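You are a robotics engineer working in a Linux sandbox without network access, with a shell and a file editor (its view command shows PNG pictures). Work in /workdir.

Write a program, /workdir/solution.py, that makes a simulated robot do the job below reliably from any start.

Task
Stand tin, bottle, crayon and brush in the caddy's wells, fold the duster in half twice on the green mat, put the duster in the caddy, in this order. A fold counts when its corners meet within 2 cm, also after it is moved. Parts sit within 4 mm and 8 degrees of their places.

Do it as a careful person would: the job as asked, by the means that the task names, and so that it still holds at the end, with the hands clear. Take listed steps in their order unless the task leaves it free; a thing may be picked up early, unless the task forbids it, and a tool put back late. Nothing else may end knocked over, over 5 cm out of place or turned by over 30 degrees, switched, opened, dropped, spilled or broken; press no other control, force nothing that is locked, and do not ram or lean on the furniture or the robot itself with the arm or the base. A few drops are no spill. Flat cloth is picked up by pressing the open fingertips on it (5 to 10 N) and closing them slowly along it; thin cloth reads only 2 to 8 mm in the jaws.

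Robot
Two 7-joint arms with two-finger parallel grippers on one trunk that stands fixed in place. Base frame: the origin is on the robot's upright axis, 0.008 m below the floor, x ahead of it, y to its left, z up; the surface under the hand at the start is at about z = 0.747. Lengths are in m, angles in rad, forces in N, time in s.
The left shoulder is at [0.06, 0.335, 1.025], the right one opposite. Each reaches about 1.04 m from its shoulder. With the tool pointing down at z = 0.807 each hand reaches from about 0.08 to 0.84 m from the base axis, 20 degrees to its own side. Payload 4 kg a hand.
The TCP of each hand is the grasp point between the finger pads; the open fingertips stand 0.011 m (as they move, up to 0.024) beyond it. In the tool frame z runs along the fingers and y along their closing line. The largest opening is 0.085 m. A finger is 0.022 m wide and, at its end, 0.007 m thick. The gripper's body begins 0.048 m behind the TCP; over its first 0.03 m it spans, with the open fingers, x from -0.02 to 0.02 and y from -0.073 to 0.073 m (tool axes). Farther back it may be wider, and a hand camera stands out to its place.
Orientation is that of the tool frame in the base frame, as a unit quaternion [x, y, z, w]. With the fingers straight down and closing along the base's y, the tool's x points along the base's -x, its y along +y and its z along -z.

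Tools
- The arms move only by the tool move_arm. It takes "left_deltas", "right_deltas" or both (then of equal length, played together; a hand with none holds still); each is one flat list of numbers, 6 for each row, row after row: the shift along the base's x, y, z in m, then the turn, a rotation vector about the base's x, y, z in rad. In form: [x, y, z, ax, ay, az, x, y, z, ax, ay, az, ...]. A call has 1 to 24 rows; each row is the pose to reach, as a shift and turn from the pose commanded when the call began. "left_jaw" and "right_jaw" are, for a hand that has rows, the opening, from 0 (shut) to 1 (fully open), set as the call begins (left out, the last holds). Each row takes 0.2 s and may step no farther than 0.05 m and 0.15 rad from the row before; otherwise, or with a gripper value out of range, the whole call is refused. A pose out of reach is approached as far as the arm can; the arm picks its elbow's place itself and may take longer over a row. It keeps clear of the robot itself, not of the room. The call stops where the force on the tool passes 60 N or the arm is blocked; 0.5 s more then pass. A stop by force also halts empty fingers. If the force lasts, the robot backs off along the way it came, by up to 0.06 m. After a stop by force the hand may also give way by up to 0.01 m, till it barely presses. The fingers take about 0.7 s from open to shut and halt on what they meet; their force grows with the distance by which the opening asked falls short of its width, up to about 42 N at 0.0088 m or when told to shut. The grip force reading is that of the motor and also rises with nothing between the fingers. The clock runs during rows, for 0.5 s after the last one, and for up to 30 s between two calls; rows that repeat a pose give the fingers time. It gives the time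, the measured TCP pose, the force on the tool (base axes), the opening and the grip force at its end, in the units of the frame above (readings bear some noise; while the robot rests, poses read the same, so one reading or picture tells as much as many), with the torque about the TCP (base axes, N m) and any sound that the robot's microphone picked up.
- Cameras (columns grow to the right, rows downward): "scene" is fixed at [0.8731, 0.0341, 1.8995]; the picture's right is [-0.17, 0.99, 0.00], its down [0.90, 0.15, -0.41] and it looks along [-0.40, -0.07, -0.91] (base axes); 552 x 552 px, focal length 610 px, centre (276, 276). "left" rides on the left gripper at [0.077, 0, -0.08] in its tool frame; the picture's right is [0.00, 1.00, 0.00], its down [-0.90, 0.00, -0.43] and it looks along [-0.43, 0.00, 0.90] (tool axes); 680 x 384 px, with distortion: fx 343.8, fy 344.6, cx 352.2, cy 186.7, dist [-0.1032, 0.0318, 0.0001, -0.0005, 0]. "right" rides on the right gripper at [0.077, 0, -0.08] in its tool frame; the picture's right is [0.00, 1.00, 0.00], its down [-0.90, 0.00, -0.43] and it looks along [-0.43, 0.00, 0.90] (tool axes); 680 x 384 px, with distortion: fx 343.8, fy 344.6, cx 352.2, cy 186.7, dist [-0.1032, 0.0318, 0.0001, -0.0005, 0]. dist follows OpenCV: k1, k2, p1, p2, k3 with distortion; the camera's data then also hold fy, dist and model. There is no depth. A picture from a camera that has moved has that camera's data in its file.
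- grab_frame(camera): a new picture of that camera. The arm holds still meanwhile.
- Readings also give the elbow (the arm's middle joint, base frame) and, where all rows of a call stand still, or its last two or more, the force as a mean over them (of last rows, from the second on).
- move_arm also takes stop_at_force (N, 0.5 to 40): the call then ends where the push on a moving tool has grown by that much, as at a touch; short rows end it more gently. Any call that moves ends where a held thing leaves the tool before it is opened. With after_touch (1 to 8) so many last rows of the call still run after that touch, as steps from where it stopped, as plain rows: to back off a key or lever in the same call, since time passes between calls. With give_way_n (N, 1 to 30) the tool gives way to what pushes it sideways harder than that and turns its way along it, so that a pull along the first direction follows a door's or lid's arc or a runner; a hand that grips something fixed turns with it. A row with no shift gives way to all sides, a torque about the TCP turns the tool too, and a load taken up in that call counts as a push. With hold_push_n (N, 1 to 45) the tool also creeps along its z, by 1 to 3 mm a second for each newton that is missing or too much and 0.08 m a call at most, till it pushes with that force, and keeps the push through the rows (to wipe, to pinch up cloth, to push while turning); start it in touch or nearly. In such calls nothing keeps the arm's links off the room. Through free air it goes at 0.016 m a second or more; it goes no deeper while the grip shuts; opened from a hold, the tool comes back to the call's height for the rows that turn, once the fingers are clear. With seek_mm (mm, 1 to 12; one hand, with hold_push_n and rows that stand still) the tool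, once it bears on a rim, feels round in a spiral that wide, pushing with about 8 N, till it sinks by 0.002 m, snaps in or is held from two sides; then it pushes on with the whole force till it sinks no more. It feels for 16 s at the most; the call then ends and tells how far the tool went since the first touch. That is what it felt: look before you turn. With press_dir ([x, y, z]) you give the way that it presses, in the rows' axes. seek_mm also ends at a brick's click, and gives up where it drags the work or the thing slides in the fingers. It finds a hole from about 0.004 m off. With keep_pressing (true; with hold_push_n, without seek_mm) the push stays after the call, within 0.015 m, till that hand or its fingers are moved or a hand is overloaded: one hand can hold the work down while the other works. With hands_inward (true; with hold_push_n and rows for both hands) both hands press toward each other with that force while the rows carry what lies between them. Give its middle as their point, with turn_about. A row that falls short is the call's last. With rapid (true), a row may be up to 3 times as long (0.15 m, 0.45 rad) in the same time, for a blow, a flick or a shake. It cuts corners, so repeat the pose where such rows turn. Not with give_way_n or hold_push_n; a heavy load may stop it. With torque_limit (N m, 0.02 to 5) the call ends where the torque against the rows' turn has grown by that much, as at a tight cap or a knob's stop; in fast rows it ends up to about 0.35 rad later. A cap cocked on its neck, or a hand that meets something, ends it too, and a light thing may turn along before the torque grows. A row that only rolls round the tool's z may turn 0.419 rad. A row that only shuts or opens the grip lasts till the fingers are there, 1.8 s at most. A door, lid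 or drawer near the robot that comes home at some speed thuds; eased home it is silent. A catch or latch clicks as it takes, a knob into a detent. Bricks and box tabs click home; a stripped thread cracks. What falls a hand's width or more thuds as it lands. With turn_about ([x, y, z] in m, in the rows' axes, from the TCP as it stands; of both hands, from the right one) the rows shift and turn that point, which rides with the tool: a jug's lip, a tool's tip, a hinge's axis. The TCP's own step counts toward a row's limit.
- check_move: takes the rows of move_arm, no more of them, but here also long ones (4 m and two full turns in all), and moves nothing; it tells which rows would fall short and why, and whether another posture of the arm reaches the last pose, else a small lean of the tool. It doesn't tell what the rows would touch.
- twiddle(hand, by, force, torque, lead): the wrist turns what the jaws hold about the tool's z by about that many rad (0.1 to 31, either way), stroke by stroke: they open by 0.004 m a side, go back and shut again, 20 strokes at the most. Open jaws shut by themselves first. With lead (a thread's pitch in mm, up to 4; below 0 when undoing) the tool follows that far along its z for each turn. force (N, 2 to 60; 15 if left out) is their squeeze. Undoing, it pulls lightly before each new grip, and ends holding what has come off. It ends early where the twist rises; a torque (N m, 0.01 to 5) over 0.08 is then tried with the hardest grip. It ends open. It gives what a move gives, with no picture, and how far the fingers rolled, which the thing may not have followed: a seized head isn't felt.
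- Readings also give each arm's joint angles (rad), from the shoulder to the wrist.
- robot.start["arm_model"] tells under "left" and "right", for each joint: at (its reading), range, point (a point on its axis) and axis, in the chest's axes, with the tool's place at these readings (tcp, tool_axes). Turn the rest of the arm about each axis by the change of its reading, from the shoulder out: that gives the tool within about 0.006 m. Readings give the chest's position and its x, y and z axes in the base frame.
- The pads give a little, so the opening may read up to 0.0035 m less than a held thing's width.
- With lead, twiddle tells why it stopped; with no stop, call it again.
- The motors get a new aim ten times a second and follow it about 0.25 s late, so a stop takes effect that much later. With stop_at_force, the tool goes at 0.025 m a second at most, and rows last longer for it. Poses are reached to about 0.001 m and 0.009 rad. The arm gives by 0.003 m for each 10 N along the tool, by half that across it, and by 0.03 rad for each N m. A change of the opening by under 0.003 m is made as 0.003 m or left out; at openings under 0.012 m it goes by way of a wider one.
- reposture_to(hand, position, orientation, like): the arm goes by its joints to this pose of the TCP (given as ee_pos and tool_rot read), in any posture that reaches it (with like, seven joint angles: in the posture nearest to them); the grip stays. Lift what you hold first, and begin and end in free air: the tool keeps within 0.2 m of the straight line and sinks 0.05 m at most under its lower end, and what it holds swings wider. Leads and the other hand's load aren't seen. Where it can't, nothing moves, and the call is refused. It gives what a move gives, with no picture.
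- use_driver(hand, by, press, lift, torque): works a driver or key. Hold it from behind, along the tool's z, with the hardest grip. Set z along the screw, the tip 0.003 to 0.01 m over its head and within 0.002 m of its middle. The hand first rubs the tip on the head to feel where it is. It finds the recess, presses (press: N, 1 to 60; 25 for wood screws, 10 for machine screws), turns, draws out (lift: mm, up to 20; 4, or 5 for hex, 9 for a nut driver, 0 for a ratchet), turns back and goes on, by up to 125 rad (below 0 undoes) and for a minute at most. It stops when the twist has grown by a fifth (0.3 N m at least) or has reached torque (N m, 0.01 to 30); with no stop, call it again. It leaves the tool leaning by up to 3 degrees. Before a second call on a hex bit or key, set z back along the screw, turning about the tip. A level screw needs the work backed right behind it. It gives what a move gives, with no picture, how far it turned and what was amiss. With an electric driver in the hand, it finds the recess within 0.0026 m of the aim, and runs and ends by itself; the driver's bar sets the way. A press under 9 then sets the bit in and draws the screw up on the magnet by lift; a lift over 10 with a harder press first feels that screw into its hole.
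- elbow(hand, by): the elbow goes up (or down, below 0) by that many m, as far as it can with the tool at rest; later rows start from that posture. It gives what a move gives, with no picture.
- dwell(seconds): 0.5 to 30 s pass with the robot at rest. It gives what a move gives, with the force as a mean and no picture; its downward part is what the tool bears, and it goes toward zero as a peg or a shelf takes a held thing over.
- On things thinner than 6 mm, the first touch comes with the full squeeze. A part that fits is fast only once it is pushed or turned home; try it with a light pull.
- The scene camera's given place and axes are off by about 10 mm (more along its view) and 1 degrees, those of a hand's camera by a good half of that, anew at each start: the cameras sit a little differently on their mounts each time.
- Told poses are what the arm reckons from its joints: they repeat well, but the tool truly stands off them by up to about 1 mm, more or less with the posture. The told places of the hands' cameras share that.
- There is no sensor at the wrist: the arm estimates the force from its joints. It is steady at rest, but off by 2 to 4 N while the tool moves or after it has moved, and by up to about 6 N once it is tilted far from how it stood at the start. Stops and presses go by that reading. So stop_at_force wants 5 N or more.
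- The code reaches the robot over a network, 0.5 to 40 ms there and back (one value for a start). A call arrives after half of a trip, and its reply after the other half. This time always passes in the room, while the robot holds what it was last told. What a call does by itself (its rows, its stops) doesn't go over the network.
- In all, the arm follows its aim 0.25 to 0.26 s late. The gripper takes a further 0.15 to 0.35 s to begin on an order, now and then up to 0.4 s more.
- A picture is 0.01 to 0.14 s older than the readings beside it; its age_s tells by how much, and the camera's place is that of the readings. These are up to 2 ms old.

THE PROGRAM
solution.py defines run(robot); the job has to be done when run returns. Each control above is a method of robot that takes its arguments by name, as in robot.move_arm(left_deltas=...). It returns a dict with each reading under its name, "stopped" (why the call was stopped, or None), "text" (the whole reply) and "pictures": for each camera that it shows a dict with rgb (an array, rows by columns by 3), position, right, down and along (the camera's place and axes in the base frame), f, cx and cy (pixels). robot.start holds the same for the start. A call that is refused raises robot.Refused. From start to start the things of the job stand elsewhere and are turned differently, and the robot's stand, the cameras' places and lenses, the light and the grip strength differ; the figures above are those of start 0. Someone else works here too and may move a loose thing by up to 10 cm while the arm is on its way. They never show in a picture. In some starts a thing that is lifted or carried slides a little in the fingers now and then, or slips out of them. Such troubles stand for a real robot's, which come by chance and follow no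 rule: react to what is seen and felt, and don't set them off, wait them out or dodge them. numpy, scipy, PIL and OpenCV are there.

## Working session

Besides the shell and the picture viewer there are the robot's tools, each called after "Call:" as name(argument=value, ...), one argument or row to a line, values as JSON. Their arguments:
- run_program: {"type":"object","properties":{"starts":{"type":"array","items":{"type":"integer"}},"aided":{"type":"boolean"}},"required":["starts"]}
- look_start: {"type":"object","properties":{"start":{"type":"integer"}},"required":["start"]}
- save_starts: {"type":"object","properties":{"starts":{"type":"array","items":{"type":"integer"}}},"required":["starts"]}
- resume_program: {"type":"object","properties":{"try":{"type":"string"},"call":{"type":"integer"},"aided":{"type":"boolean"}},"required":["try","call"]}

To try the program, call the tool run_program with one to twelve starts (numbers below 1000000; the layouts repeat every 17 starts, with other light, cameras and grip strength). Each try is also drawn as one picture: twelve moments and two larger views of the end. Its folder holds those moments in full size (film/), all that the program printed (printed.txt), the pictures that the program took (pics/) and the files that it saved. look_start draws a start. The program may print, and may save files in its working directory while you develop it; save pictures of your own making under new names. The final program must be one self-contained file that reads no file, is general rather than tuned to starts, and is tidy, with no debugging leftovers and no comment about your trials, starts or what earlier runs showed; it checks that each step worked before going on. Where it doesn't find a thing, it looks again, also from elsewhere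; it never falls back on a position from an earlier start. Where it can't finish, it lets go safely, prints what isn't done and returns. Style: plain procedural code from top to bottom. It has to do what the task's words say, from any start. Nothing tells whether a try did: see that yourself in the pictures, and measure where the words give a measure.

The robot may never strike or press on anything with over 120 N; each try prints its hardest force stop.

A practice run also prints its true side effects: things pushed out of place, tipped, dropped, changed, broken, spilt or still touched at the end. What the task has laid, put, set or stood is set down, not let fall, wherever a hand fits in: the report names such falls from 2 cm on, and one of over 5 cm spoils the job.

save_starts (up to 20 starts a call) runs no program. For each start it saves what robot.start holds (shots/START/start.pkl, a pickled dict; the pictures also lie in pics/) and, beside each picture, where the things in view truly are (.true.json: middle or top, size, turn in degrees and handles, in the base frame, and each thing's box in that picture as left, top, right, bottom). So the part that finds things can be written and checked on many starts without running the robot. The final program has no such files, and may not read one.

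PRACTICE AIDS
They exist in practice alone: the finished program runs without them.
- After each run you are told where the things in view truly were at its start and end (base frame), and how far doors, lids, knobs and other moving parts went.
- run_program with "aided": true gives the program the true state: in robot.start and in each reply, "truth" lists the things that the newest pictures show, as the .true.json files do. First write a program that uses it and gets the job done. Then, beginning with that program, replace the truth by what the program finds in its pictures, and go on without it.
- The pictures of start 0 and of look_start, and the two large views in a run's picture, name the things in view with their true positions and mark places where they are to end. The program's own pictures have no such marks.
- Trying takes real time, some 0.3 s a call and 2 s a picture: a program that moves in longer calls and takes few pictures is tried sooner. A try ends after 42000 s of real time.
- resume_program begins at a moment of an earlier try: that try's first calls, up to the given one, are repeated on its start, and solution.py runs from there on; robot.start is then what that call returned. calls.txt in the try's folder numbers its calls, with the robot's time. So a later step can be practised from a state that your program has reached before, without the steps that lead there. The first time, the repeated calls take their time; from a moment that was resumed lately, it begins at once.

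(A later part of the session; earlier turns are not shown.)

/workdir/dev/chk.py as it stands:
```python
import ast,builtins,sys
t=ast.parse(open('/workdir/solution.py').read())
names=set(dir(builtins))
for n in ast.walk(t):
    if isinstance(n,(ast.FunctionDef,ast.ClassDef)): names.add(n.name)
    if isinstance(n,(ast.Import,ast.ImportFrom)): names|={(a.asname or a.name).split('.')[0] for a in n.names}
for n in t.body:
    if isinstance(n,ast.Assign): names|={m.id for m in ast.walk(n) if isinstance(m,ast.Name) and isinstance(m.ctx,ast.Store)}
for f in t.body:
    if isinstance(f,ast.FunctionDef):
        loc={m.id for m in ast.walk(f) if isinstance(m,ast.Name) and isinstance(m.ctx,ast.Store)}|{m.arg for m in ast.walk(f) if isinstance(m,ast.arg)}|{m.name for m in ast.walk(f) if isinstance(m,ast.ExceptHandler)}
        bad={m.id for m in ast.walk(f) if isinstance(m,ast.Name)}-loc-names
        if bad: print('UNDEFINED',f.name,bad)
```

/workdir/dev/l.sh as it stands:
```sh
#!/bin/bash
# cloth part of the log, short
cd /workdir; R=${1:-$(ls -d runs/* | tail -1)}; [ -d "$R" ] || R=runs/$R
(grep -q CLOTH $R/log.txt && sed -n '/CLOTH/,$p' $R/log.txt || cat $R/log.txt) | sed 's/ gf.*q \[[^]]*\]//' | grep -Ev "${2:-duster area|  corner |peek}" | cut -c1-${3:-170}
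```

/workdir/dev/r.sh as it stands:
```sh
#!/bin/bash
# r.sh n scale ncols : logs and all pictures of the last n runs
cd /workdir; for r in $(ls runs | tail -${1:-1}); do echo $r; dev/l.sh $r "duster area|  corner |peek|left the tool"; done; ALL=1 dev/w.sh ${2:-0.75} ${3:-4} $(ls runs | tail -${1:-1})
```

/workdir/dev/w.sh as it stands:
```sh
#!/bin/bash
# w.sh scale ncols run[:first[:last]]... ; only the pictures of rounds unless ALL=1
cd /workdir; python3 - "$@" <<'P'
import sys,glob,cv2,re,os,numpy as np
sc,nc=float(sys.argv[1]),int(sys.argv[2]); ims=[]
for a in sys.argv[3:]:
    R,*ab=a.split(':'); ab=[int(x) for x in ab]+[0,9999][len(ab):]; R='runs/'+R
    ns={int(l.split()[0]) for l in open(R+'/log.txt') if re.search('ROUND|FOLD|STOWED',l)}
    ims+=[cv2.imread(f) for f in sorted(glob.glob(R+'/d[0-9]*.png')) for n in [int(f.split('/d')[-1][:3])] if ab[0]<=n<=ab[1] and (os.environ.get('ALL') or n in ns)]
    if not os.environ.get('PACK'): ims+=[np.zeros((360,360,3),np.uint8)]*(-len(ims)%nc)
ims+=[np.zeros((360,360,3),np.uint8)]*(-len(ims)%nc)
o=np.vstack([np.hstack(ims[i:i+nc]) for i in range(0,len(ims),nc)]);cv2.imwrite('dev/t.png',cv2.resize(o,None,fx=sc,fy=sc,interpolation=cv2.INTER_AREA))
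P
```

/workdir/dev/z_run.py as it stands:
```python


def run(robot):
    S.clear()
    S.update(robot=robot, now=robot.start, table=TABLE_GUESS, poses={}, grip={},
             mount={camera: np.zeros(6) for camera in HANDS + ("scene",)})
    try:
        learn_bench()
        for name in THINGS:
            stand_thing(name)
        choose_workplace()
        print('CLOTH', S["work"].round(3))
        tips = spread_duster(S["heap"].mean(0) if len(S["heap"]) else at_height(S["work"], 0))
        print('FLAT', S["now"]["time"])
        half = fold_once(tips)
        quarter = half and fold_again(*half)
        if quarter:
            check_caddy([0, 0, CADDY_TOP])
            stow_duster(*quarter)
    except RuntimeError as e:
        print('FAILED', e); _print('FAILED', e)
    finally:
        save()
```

```bash
cd /workdir; dev/r.sh 1 0.9 4
```

```text
071_start2
  2    pinched {'left': ([0.462, 0.081], 0.0024)}
  3    gathered [[-6, -9, 14], [-15, -10, 15], [-6, 0, 7], [-7, 1, 7]] [0.0024, 0.0396]
  4    under [[-7, -10, 14], [-17, -17, 13], [-6, 2, 7], [-8, 3, 7]] [0.0024, 0.0399]
  5    left off [[-9, -3, 14], [-19, -13, 14], [-8, 10, 7], [-10, 10, 7]] [0.0849, 0.0396]
  6    closed [[-9, -3, 14], [-18, -12, 14], [-8, 10, 7], [-10, 10, 7]] [0.0849, 0.0021]
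  7 HELD 0.0021 [[-18, 0, 7], [-14, -12, 7], [18, 14, 47], [13, -3, 46]]
  8 LAID 0.0021 [[-60, -64, 12], [-53, -80, 12], [64, 88, 32], [49, 57, 25]]
 10 STOWED [0.234 0.445] area 0.301 gaps [17, 36, 205, 162, 197, 169] z [12. 12. 32. 23.] 0.331
 10    own [[-60, -64, 12], [-52, -80, 12], [64, 88, 32], [48, 56, 23]]
```

View /workdir/dev/t.png

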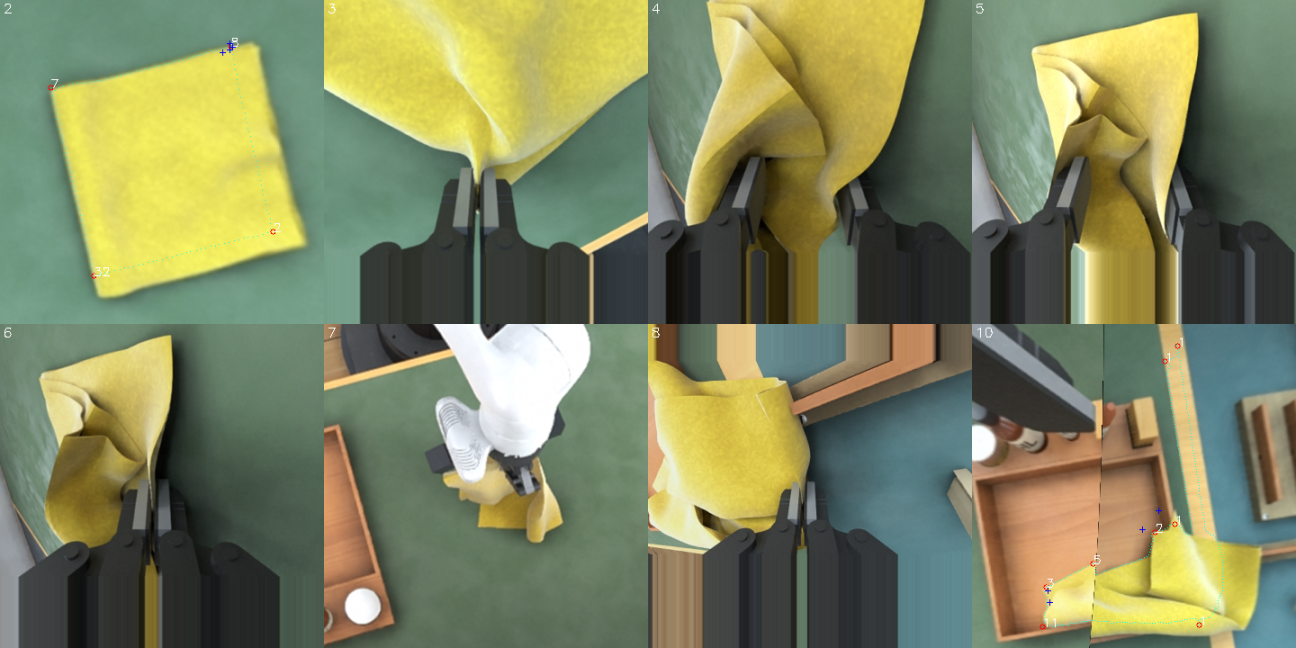

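```bash
cd /workdir && ls dev && wc -l dev/*.py && cat dev/mk.sh && cat dev/a_motion.py
```

```text
a_motion.py
b_vision.py
c_things.py
cal.pkl
chk.py
count
d_stand.py
e1.py
e2.py
e3.py
e_sight.py
f1.py
f_cloth.py
fan.py
full.py
g_spread.py
h_fold.py
held.pkl
l.sh
last.sh
m0.png
m1.png
m2.png
meas.py
mk.sh
mont.py
off.py
old_f_spread.txt
old_g_spread.txt
old_h_fold.txt
old_h_fold2.txt
r.sh
rp
rp.py
s.py
sub.py
t.png
t1.py
t2.py
t3.py
t4.py
t5.py
t6.py
t7.py
t8.py
t9.py
tile.py
v.sh
v2.py
w.sh
x_dbg.py
y1.py
y2.py
y3.py
y4.py
y5.py
y6.py
y7.py
y8.py
y9.py
z_run.py
zoom.py
   268 dev/a_motion.py
   279 dev/b_vision.py
   188 dev/c_things.py
    13 dev/chk.py
   401 dev/d_stand.py
    33 dev/e1.py
    19 dev/e2.py
    26 dev/e3.py
   117 dev/e_sight.py
    19 dev/f1.py
   156 dev/f_cloth.py
    18 dev/fan.py
    10 dev/full.py
   237 dev/g_spread.py
   229 dev/h_fold.py
    16 dev/meas.py
     7 dev/mont.py
    20 dev/off.py
     8 dev/rp.py
    14 dev/s.py
     7 dev/sub.py
    30 dev/t1.py
    35 dev/t2.py
    13 dev/t3.py
    20 dev/t4.py
     5 dev/t5.py
    51 dev/t6.py
    16 dev/t7.py
    18 dev/t8.py
    19 dev/t9.py
    11 dev/tile.py
    16 dev/v2.py
    81 dev/x_dbg.py
    42 dev/y1.py
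    16 dev/y2.py
    25 dev/y3.py
    35 dev/y4.py
    35 dev/y5.py
    34 dev/y6.py
    42 dev/y7.py
    15 dev/y8.py
    29 dev/y9.py
    23 dev/z_run.py
    14 dev/zoom.py
  2710 total
#!/bin/bash
cd /workdir; rm -rf dev/count; mkdir dev/count; cat dev/[a-h]_*.py dev/x_dbg.py ${1:-dev/z_run.py} > solution.py; python3 -m py_compile solution.py; python3 dev/chk.py; date
import cv2
import numpy as np
from scipy import ndimage
from scipy.optimize import least_squares
from scipy.spatial.transform import Rotation

HANDS = ("left", "right")
SHOULDER = {"left": np.array([0.06, 0.335, 1.025]), "right": np.array([0.06, -0.335, 1.025])}
SENSE = {"left": -1.0, "right": 1.0}
UP = np.array([0.0, 0.0, 1.0])
JAW = 0.085
UPPER_ARM, FOREARM, WRIST_BACK = 0.4208, 0.3143, 0.3095

TABLE_GUESS = 0.745
MAT_HALF = np.array([0.338, 0.42])
CADDY_HALF = np.array([0.114, 0.147])
CADDY_TOP, WELL_FLOOR, TRAY_FLOOR = 0.026, 0.012, 0.005
TRAY, TRAY_HALF = np.array([0.0, -0.033, 0.0]), 0.108
WELL_ROW = 0.114
SIDE = 0.314
PINCH = 0.034
SCOOP = 0.75
PRESS = dict(hold_push_n=7, press_dir=[0, 0, -1])

# well: its place along the caddy's row; rim: that well's outline; core: half the rectangle that the
# profile is swept round; profile: (height, radius, colour of the band that begins there), from the foot up.
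THINGS = {
    "tin": dict(well=-0.0797, rim=(0, 0, 0.025), core=(0, 0), profile=[
        (0, 0.0224, "metal"), (0.003, 0.0241, "yellow"), (0.0178, 0.0239, "metal"), (0.0285, 0.0238, "metal")]),
    "bottle": dict(well=-0.0177, rim=(0, 0, 0.018), core=(0, 0), profile=[
        (0, 0.0168, "brown"), (0.0174, 0.0173, "white"), (0.0438, 0.0172, "brown"), (0.052, 0.0166, "brown"),
        (0.062, 0.0075, "brown"), (0.066, 0.010, "black"), (0.078, 0.010, "grey")]),
    "crayon": dict(well=0.0343, rim=(0, 0, 0.010), core=(0, 0), profile=[
        (0, 0.009, "orange"), (0.0169, 0.0093, "white"), (0.0414, 0.0092, "orange"), (0.057, 0.009, "orange"), (0.066, 0.0036, "orange")]),
    "brush": dict(well=0.0903, rim=(0.013, 0.026, 0), core=(0.022, 0.009), profile=[
        (0, 0.0006, "black"), (0.0173, 0.003, "tan"), (0.032, 0.003, "tan")]),
}

S = {}


def unit(v):
    v = np.asarray(v, float)
    return v / (np.linalg.norm(v, axis=-1, keepdims=True) + 1e-12)


def heading(angle):
    return np.array([np.cos(angle), np.sin(angle), 0.0])


def bearing(v):
    return float(np.arctan2(v[1], v[0]))


def wrap(angle, period=2 * np.pi):
    return (angle + period / 2) % period - period / 2


def turn(vector):
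    return Rotation.from_rotvec(vector).as_matrix()


def at_height(point, height):
    return np.array([point[0], point[1], S["table"] + height])


def tool_axes(yaw, lean=0.0, roll=0.0):
    """Tool pointing down with its camera on the side `yaw`; `lean` swings the fingertips to that side."""
    return turn([0, 0, yaw]) @ turn([0, -lean, 0]) @ turn([roll, 0, 0]) @ np.diag([1.0, -1.0, -1.0])


def tip_reach(width):
    """How far the fingertips stand beyond the TCP at this opening."""
    return np.sqrt(0.0575 ** 2 - (width / 2 - 0.0055) ** 2) - 0.033


def tool_pose(hand):
    return np.array(S["now"][hand + "_ee_pos"]), Rotation.from_quat(S["now"][hand + "_tool_rot"]).as_matrix()


def opening(hand):
    return S["now"][hand + "_gripper_width"]


def split_turn(axes):
    """The yaw of the tool and the swing that takes it out of the vertical."""
    swing = np.cross(-UP, axes[:, 2])
    swing = unit(swing) * np.arctan2(np.linalg.norm(swing), -axes[2, 2])
    return bearing(turn(-swing) @ axes[:, 0]), swing


def wrist_yaw(hand):
    """The tool's yaw, counted on through the turns that the last joint has made."""
    yaw = split_turn(tool_pose(hand)[1])[0]
    joints = S["now"][hand + "_joint angles"]
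    rough = bearing(tool_pose(hand)[0] - SHOULDER[hand]) + SENSE[hand] * (joints[6] + 0.25)
    return rough + wrap(yaw - rough)


def is_at(hand, place, axes):
    now, held = tool_pose(hand)
    return np.linalg.norm(now - place) < 0.008 and np.abs(held - axes).max() < 0.05


def waymarks(hand, path):
    """The hand's pose and those of the path as (x, y, z, yaw, swing), the yaw taking the way round that the wrist allows."""
    place, axes = tool_pose(hand)
    marks = [np.r_[place, wrist_yaw(hand), split_turn(axes)[1]]]
    for place, axes in path:
        yaw, swing = split_turn(axes)
        middle = bearing(place - SHOULDER[hand]) + SENSE[hand] * 0.25
        change = wrap(yaw - marks[-1][3])
        marks.append(np.r_[place, marks[-1][3] + change if abs(change) < 0.3 else middle + wrap(yaw - middle), swing])
    return marks


def pose_at(mark):
    return mark[:3], turn(mark[4:]) @ tool_axes(mark[3])


def move(speed=0.2, jaws=None, wait=0, **named):
    """Take each named hand through its list of (position, axes); other names go to move_arm as they are.

    Tells whether the hands got there."""
    paths = {hand: named.pop(hand) for hand in HANDS if hand in named}
    begin = {hand: tool_pose(hand) for hand in paths}
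    keys = {hand: waymarks(hand, path) for hand, path in paths.items()}
    rows = {hand: [] for hand in paths}
    for leg in range(len(next(iter(paths.values())))):
        steps = {hand: keys[hand][leg + 1] - keys[hand][leg] for hand in paths}
        count = max(max(np.linalg.norm(d[:3]) / (0.2 * speed), (abs(d[3]) + np.linalg.norm(d[4:])) / 0.14) for d in steps.values())
        count = max(1, int(np.ceil(count)))
        for hand in paths:
            rows[hand] += [keys[hand][leg] + steps[hand] * i / count for i in range(1, count + 1)]
    for hand in paths:
        rows[hand] += [keys[hand][-1]] * wait
        rows[hand] = [pose_at(mark) for mark in rows[hand]]
    for first in range(0, len(rows[hand]), 24):
        call = dict(named)
        for hand in paths:
            part = rows[hand][first:first + 24]
            call[hand + "_deltas"] = [float(v) for place, axes in part for v in
                                      np.r_[place - begin[hand][0], Rotation.from_matrix(axes @ begin[hand][1].T).as_rotvec()]]
            begin[hand] = part[-1]
            if jaws and hand in jaws:
                call[hand + "_jaw"] = float(np.clip(jaws[hand] / JAW, 0, 1))
        S["now"] = S["robot"].move_arm(**call)
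        trace(paths)  # DBG
        pressing = "hold_push_n" in named
        if S["now"]["stopped"] or not (pressing or all(is_at(hand, *begin[hand]) for hand in paths)):
            [say('  !stop' if S["now"]["stopped"] else '  !short %s' % begin[hand][0].round(3), hand) for hand in paths if (sys._getframe(1).f_code.co_name != 'pinch' if not S["now"]["stopped"] else 'as was asked' not in S["now"]["stopped"])]  # DBG
            return False
    return True


def go(hand, place, axes, width=None, **options):
    return move(jaws=None if width is None else {hand: width}, **{hand: [(place, axes)]}, **options)


def shift(hand, by, **options):
    place, axes = tool_pose(hand)
    return go(hand, place + by, axes, **options)


def set_jaw(hand, width, wait=4, **options):
    return shift(hand, 0.0, width=width, wait=wait, **options)


def arm_angles(hand, place, axes):
    """The elbow's bend and the wrist's roll, bend and twist at this tool pose, with the elbow up."""
    to_wrist = place - WRIST_BACK * axes[:, 2] - SHOULDER[hand]
    length, out = np.linalg.norm(to_wrist), bearing(to_wrist)
    elbow = np.arccos(np.clip((length ** 2 - UPPER_ARM ** 2 - FOREARM ** 2) / (2 * UPPER_ARM * FOREARM), -1, 1))
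    slope = np.arcsin(to_wrist[2] / length) - np.arcsin(UPPER_ARM * np.sin(elbow) / length)
    forearm, side = np.cos(slope) * heading(out) + np.sin(slope) * UP, heading(out + np.pi / 2)
    hinge = unit(np.cross(forearm, axes[:, 2]))
    return (elbow, np.arctan2(np.cross(side, hinge) @ forearm, side @ hinge), np.arccos(forearm @ axes[:, 2]),
            np.arctan2(axes[:, 0] @ hinge, axes[:, 0] @ np.cross(axes[:, 2], hinge)))


def in_reach(hand, place, axes):
    """Whether the arm gets there with its elbow bent and its wrist bent down, off the stops."""
    elbow, roll, bend, _ = arm_angles(hand, place, axes)
    return 0.47 < elbow < 2.3 and abs(roll) < 1.7 and 0.25 < bend < 1.8


def outward(hand, place, lean):
    """The swing that leans the fingertips away from this hand's shoulder."""
    return turn(lean * np.cross(heading(bearing(place - SHOULDER[hand])), UP))


def reaching(hand, place, axes):
    """These axes, leaned outward or inward as little as lets the arm reach the place."""
    leaned = [outward(hand, place, lean) @ axes for lean in sorted(np.arange(-8, 18) * 0.05, key=abs)]
    return next((each for each in leaned if in_reach(hand, place, each)), axes)


def viewpoint(hand, target, distance, yaw=None, lean=0.0):
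    """A tool pose from which the hand's camera sees the target clear of the fingers."""
    yaw = bearing(target - SHOULDER[hand]) if yaw is None else yaw
    for more in sorted(np.arange(-6, 18) * 0.05, key=lambda each: abs(each - lean) + (each > 0.84)):
        axes = outward(hand, target, more) @ tool_axes(yaw)
        place = target - axes @ (np.array([0.077, 0, -0.08]) + distance * unit([-0.33, 0, 0.944]))
        place[2] = max(place[2], S["table"] + 0.135)
        if in_reach(hand, place, axes):
            break
    return place, axes


def is_cramped(hand):
    """Whether the arm has drifted into a posture with its elbow down or its wrist bent over."""
    joints = S["now"][hand + "_joint angles"]
    return joints[5] < 0.1 or max(abs(joints[2]), abs(joints[4])) > 1.9


def reposture(hand, place, axes):
    """Go to a pose by the joints, into the posture with the elbow up and the wrist bent down."""
    out = bearing(place - SHOULDER[hand])
    like = [SENSE[hand] * out, 0.8, 0.0, 1.2, 0.0, 1.1, SENSE[hand] * wrap(split_turn(axes)[0] - out) - 0.25]
    try:
        S["now"] = S["robot"].reposture_to(hand=hand, position=place.tolist(), like=like,
                                           orientation=Rotation.from_matrix(axes).as_quat().tolist())
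        say('  !reposture', hand)  # DBG
    except S["robot"].Refused:
        pass


def travel(hand, place, axes, width=None):
    """Take an empty hand to a pose by a way over all that stands on the mat."""
    now, held = tool_pose(hand)
    clear = S["table"] + 0.135
    if now[2] < clear - 0.005:
        go(hand, at_height(now, 0.135), reaching(hand, at_height(now, 0.135), held))
    over = np.array([place[0], place[1], max(place[2], clear)])
    if is_cramped(hand) or not go(hand, over, axes, width, speed=0.24, wait=1) and not S["now"]["stopped"]:
        reposture(hand, over + 0.04 * UP, axes)
        return go(hand, place, axes, width, wait=1)
    return is_at(hand, place, axes) or go(hand, place, axes, wait=1)


def travel_both(poses, width):
    """Take both empty hands to their poses at once, so that neither stands in the other's way."""
    low = {hand: at_height(tool_pose(hand)[0], 0.135) for hand in HANDS if tool_pose(hand)[0][2] < S["table"] + 0.13}
    if low:
        move(**{hand: [(place, reaching(hand, place, tool_pose(hand)[1]))] for hand, place in low.items()})
    if any(map(is_cramped, HANDS)) or not move(speed=0.24, jaws={hand: width for hand in HANDS}, wait=1, **{hand: [poses[hand]] for hand in HANDS}):
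        park("left")
        for hand in HANDS[::-1]:
            travel(hand, *poses[hand], width)


def settle(hand, place, axes):
    """Bring the hand to a pose close by as exactly as it reads."""
    for _ in range(3):
        go(hand, place, axes, speed=0.08, wait=2)
        if np.linalg.norm((tool_pose(hand)[0] - place)[:2]) < 0.0004:
            break


def park(hand):
    """Put a hand out of the other's way."""
    place, axes = at_height([0.30, -0.56 * SENSE[hand]], 0.32), tool_axes(0.0)
    if not is_at(hand, place, axes):
        travel(hand, place, axes, JAW)


def other_hand(hand):
    return HANDS[hand == "left"]
```

```bash
cd /workdir && cat dev/h_fold.py
```

```text
# ---------------------------------------------------------------- folding the duster

def bounds(sight, along):
    """The middle of the smallest rectangle round the outline, that of its axes which is nearest to `along`, and its size along and across that."""
    angle = np.radians(cv2.minAreaRect((1000 * sight["line"][:, :2]).astype(np.float32))[2])
    frame = [0, 0, bearing(along) + wrap(angle - bearing(along), np.pi / 2)]
    points = local(frame, sight["line"])
    return placed(frame, (points.min(0) + points.max(0)) / 2), heading(frame[2]), np.ptp(points, axis=0)[:2]


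def fold_once(tips):
    """Lift the open duster by its middle line, so that its halves hang together, and lay them down as one.

    The crease comes toward the robot, and the right hand keeps hold of it. Gives the sight of it and the way the crease faces, or None."""
    centre = placed(S["work"], [-0.02, np.clip(0.12 - S["work"][1], 0, 0.09), 0])
    middles = (tips + np.roll(tips, 1, 0)) / 2
    k = np.argmax(local(S["work"], middles)[:, 1])
    line = middles[k] - middles[k - 2]
    along, crease = unit(line + np.cross(UP, middles[k - 1] - middles[k - 3])), -heading(bearing(centre + [0.2, 0, 0]))
    spin = wrap(bearing(crease) - np.pi / 2 - bearing(along))
    ridges = {hand: (tips.mean(0) - SENSE[hand] * (line @ along / 2 - 0.035) * along, bearing(along)) for hand in HANDS}
    if not (take_cloth(ridges, spin, either_way=False) and lay_out(HANDS, spin, centre + 0.06 * crease, crease, SIDE / 2 - 0.02, roll=0.45)):
        return None
    release(["left"], 0.045 * crease)
    travel("left", *overlook("left", centre), JAW)
    sight = read_duster([look("left")], centre, 0.36)
    if sight["area"] < 0.38 * SIDE ** 2:
        return None
    _, crease, size = bounds(sight, crease)
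    print('FOLD1', size.round(3), 'area %.3f' % (sight["area"] / SIDE ** 2), gaps())  # DBG
    return (sight, crease) if np.hypot(2 * size[0] - SIDE, size[1] - SIDE) < 0.03 else None


def farthest(line, out):
    """The tip of an outline along `out`; where two layers end a little apart, the point between their tips."""
    return np.mean([line[np.argmax(line @ heading(bearing(out) + aside))] for aside in (-0.5, 0.5)], 0)


def corner_of(hand, near, first, second):
    """The outermost corner of the layers near this place along two directions, from the hand's camera; or None."""
    line = read_duster([look(hand)], near, 0.08)["line"]
    if not len(line):
        return None
    line = line[np.linalg.norm(line - line[np.argmax(line @ (first + second))], axis=1) < 0.035]
    return at_height((line @ first).max() * first + (line @ second).max() * second, 0)


def corner_on_pad(hand, out):
    """How far the corner that lies on the finger toward `out` reaches up its pad, and beyond its middle; or None."""
    (place, axes), view = tool_pose(hand), look(hand)
    beyond, depth = [each.ravel() for each in np.meshgrid(np.arange(-0.004, 0.045, 0.0005), np.arange(0.004, 0.04, 0.0005))]
    pad = np.stack([beyond, np.full_like(depth, np.sign(axes[:, 1] @ out) * (opening(hand) / 2 - 0.002)), tip_reach(opening(hand)) - depth], 1)
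    cloth = sample(colours(view)["cloth"], project(view, place + pad @ axes.T)) > 0.9
    k = np.argmax(np.where(cloth, beyond + depth, -1))
    return (depth[k], beyond[k]) if cloth.sum() > 100 else None


def scoop_pose(spot, along, out, height=0.002, width=JAW):
    """The tool pose that leans toward `out`, with its camera toward `along` and its lower fingertip at the spot."""
    axes = turn(SCOOP * np.cross(UP, out)) @ tool_axes(bearing(along))
    return tip_pose(spot - width / 2 * np.cos(SCOOP) * out, height, axes, width)


def scoop_jaws(hand, spot, along, out, width):
    """Bring the jaws to this opening in steps, the lower finger staying at the spot."""
    for step in np.linspace(opening(hand), width, int(abs(width - opening(hand)) / 0.015) + 2)[1:]:
        if step > opening(hand):
            go(hand, *scoop_pose(spot, along, out, 0.004, step))
        set_jaw(hand, step, wait=2 if step else 4)
        go(hand, *scoop_pose(spot, along, out, 0.004, step))


def trace_crease(corner, along, out):
    """Let the crease run through the right hand's opened fingers up to this corner, and close on it there."""
    spot = corner - 0.016 * out - 0.018 * along
    held = at_height(fingertips("right"), 0)
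    scoop_jaws("right", held, along, out, 0.028)
    go("right", *scoop_pose((held + spot) / 2, along, out, width=0.028), speed=0.06, wait=1); S['oc']('crease', "right")  # DBG
    if not go("right", *scoop_pose(spot - 0.05 * along, along, out, width=0.028), speed=0.06, wait=1):
        return False
    corner = corner_of("right", corner, along, out)
    if corner is None:
        return False
    spot += ((corner - spot) @ along - 0.018) * along
    go("right", *scoop_pose(spot, along, out, width=0.028), speed=0.04, wait=1)
    S['oc']('crease', "right")  # DBG
    scoop_jaws("right", spot, along, out, 0.0)
    return holds_cloth("right")


def trace_hem(spot, corner, along, out):
    """Slip a finger of the left hand under the hem where it is raised, run it along to the corner, and close on both layers.

    Gives where the corner is in the fingers, as corner_on_pad does."""
    way_in = [scoop_pose(spot + step, along, out, height) for step, height in (
        (0.08 * out, 0.1), (0.06 * out, 0.02), (0.04 * out, 0.002), (0.0, 0.002), (0.025 * along, 0.002))]
    if not (travel("left", *way_in[0], JAW) and move(speed=0.07, wait=1, left=way_in[1:])):
        return None
    corner = corner_of("left", corner, along, out)
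    if corner is None:
        return None
    spot = corner - 0.012 * along - 0.015 * out
    grip = go("left", *scoop_pose(spot, along, out), speed=0.04, wait=1) and corner_on_pad("left", out)
    S['oc']('traced %s' % mm(grip or 0), "left")  # DBG
    if grip:
        scoop_jaws("left", spot, along, out, 0.0)
    return grip if holds_cloth("left") else None


def fold_again(sight, crease):
    """Take the left end of the halved duster by its crease and its loose corners, and turn that half over onto the other.

    Gives the tip at which the four corners meet and the way it points, or None."""
    way, v = np.cross(UP, crease), S['v']
    closed, loose, target = [farthest(sight["line"], unit(out)) for out in (crease - way, -crease - way, way - crease)]
    frame = [*target[:2], bearing(way)]  # DBG
    def oc(tag, hand='scene'):  # DBG
        peek() if hand == 'scene' else snap(hand, fingertips(hand), 0.07)  # DBG
        print('  ', tag, mm(local(frame, tr('duster', 'own_corners'))).tolist(), [opening(h) for h in HANDS], mm(local(frame, fingertips('left'))))  # DBG
    S['oc'] = oc  # DBG

    def axes(hand, angle):
        if hand == "left":
            return turn((0.6 * np.cos(angle) + 0.15) * np.cross(way, UP)) @ tool_axes(bearing(-crease))
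        return turn(0.65 * np.cross(UP, crease)) @ tool_axes(bearing(-way) - angle)

    def turn_over(marks):
        goals = {"left": target - (grip[0] + v['short']) * way + grip[1] * crease, "right": target - 0.02 * way + (SIDE / 2 - 0.028) * crease}
        return move(speed=0.08, wait=1, **{hand: [
            reaching_pose(hand, starts[hand] + part * (goals[hand] - starts[hand]), height, axes(hand, angle))
            for part, height, angle in marks] for hand in HANDS}) and all(map(holds_cloth, HANDS))

    travel("left", *scoop_pose(closed - 0.14 * way - 0.08 * crease, -crease, -way, 0.15))
    if not trace_crease(closed, -way, crease):
        return None
    starts = {"right": fingertips("right") + 0.01 * way - 0.02 * crease}
    go("right", *reaching_pose("right", starts["right"], 0.065, axes("right", 0.3)), speed=0.05, wait=1)
    grip = trace_hem(starts["right"] - 0.018 * crease, loose, -crease, -way)
    if not grip:
        return None
    oc('closed', 'left')  # DBG
    starts["left"] = fingertips("left")
    if not turn_over([(0.15, 0.045, 1.0), (0.35, 0.085, 1.4), (0.55, 0.095, 1.9), (0.75, 0.07, 2.4), (0.88, 0.04, 2.8)]):
        return None
    target = corner_of("left", target, way, -crease)
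    oc('aim %s' % mm(local(frame, target)), 'left')  # DBG
    if target is None or not turn_over([(1.0, 0.005, 3.14)]):
        return None
    oc('down', 'left')  # DBG
    set_jaw("right", 0.016)
    go("right", *reaching_pose("right", fingertips("right") + 0.02 * crease, 0.01, axes("right", 3.14), 0.016), speed=0.05)
    go("right", *reaching_pose("right", fingertips("right") + 0.04 * crease, 0.05, axes("right", 3.14), 0.016), speed=0.05)
    oc('right off', 'left')  # DBG
    park("right")
    shift("left", 0.003 * UP, width=0.014, wait=4)
    go("left", *reaching_pose("left", fingertips("left") + v['stroke'] * way, 0.04, axes("left", 3.14), 0.016), speed=0.05)
    oc('away', 'left')  # DBG
    park("left")
    sight = see_duster(sight["line"].mean(0) + SIDE / 4 * way)
    middle, along, size = bounds(sight, way)
    print('FOLD2', size.round(3), 'area %.3f' % (sight["area"] / SIDE ** 2), gaps())  # DBG
    out = unit(along + np.cross(UP, along))
    print('   own', own(out))  # DBG
    return (sight, np.cross(along, UP)) if np.abs(size - SIDE / 2).max() < 0.018 else None


def take_folded(sight, crease):
    """Raise the folded duster's closed corner with the left hand, and take all layers of its creased side in the right."""
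    way, v = np.cross(UP, crease), S['v']
    out = unit(crease - way)
    closed = farthest(sight["line"], out)
    frame = [*farthest(sight["line"], -out)[:2], bearing(way)]  # DBG
    def oc(tag, hand='scene'):  # DBG
        peek() if hand == 'scene' else snap(hand, fingertips(hand), 0.09)  # DBG
        print('  ', tag, mm(local(frame, tr('duster', 'own_corners'))).tolist(), [opening(h) for h in HANDS])  # DBG
    level = level_pose("left", closed - v['inset'] * out, 0.0, bearing(-out))
    if not level:
        return False
    travel_both({"left": reaching_pose("left", closed - v['inset'] * out, 0.11, level[1]),
                 "right": scoop_pose(closed + 0.22 * way + 0.05 * crease, way, crease, 0.12, 0.04)}, 0.04)
    if not pinch({"left": (closed - v['inset'] * out, level[1])}, v['width']):
        return False
    oc('gathered', 'left')  # DBG
    held = closed - 0.035 * out
    go("left", *reaching_pose("left", held, 0.05, turn(0.5 * np.cross(way, UP)) @ tool_axes(bearing(-out) + 0.5)), speed=0.05)
    entry, spot = closed + 0.052 * way - 0.026 * crease, closed + 0.088 * way - 0.02 * crease
    way_in = [scoop_pose(entry + step, way, crease, height, 0.04) for step, height in (
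        (0.05 * crease + 0.06 * way, 0.02), (0.04 * crease, 0.002), (0.0, 0.002))]
    if not (holds_cloth("left") and move(speed=0.08, wait=1, right=way_in)):
        return False
    oc('under', 'right')  # DBG
    go("right", *scoop_pose(spot, way, crease, width=0.04), speed=0.04)
    go("left", *reaching_pose("left", held + 0.015 * out, 0.012, tool_pose("left")[1]), speed=0.05)
    set_jaw("left", 0.03)
    shift("left", 0.04 * out + 0.04 * UP, speed=0.06)
    park("left")
    oc('left off', 'right')  # DBG
    scoop_jaws("right", spot, way, crease, 0.0)
    oc('closed', 'right')  # DBG
    return holds_cloth("right")


def stow_duster(sight, crease):
    """Lay the folded duster in the caddy's tray, drawing it in over the rim. Tells whether it lies there as it was folded."""
    if not take_folded(sight, crease):
        return False
    spot, length = at_height(fingertips("right"), 0), SIDE / 2 - 0.02
    if not carry_cloth(["right"], [(spot - back * crease, height, 0.0, roll * np.cross(UP, crease)) for back, height, roll in (
            (0.03, 0.07, 0.4), (0.09, length, 0.1), (0.1, length + 0.05, 0.0))], speed=0.08, wait=2):
        return False
    peek(); print('HELD', opening('right'), own(crease))  # DBG
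    tray = placed(S["caddy"], TRAY)
    direction = max((heading(S["caddy"][2] + half_turn) for half_turn in (0, np.pi)), key=lambda each: -each[1] - each[0])
    end = tray + (SIDE / 4 - 0.02) * direction
    drops = [(end - back * direction, TRAY_FLOOR + height, 0.0, roll * np.cross(UP, direction)) for back, height, roll in (
        (length + 0.08, length + 0.04, 0), (length + 0.08, length + 0.002, 0), (length + 0.02, length - 0.005, 0),
        (length / 2 + 0.02, length / 2 + 0.01, 0.2), (0.02, 0.035, 0.35), (0, 0.008, 0.35))]
    if not (hang_up(["right"], wrap(bearing(direction) - bearing(crease)), drops[0][0], length + 0.05) and carry_cloth(["right"], drops, speed=0.08, wait=1)):
        return False
    snap('right', fingertips('right'), 0.12); print('LAID', opening('right'), own(direction))  # DBG
    shift("right", 0.003 * UP, width=0.016, wait=4)
    shift("right", 0.012 * direction + 0.04 * UP, speed=0.05)
    sight = see_duster(tray)
    size, reach = bounds(sight, direction)[2], np.abs(local(S["caddy"], sight["line"]) - TRAY)[:, :2].max()
    print('STOWED', size.round(3), 'area %.3f' % (sight["area"] / SIDE ** 2), gaps(), round(reach, 3))  # DBG
    print('   own', own(direction))  # DBG
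    return np.abs(size - SIDE / 2).max() < 0.025 and reach < TRAY_HALF + 0.008
```

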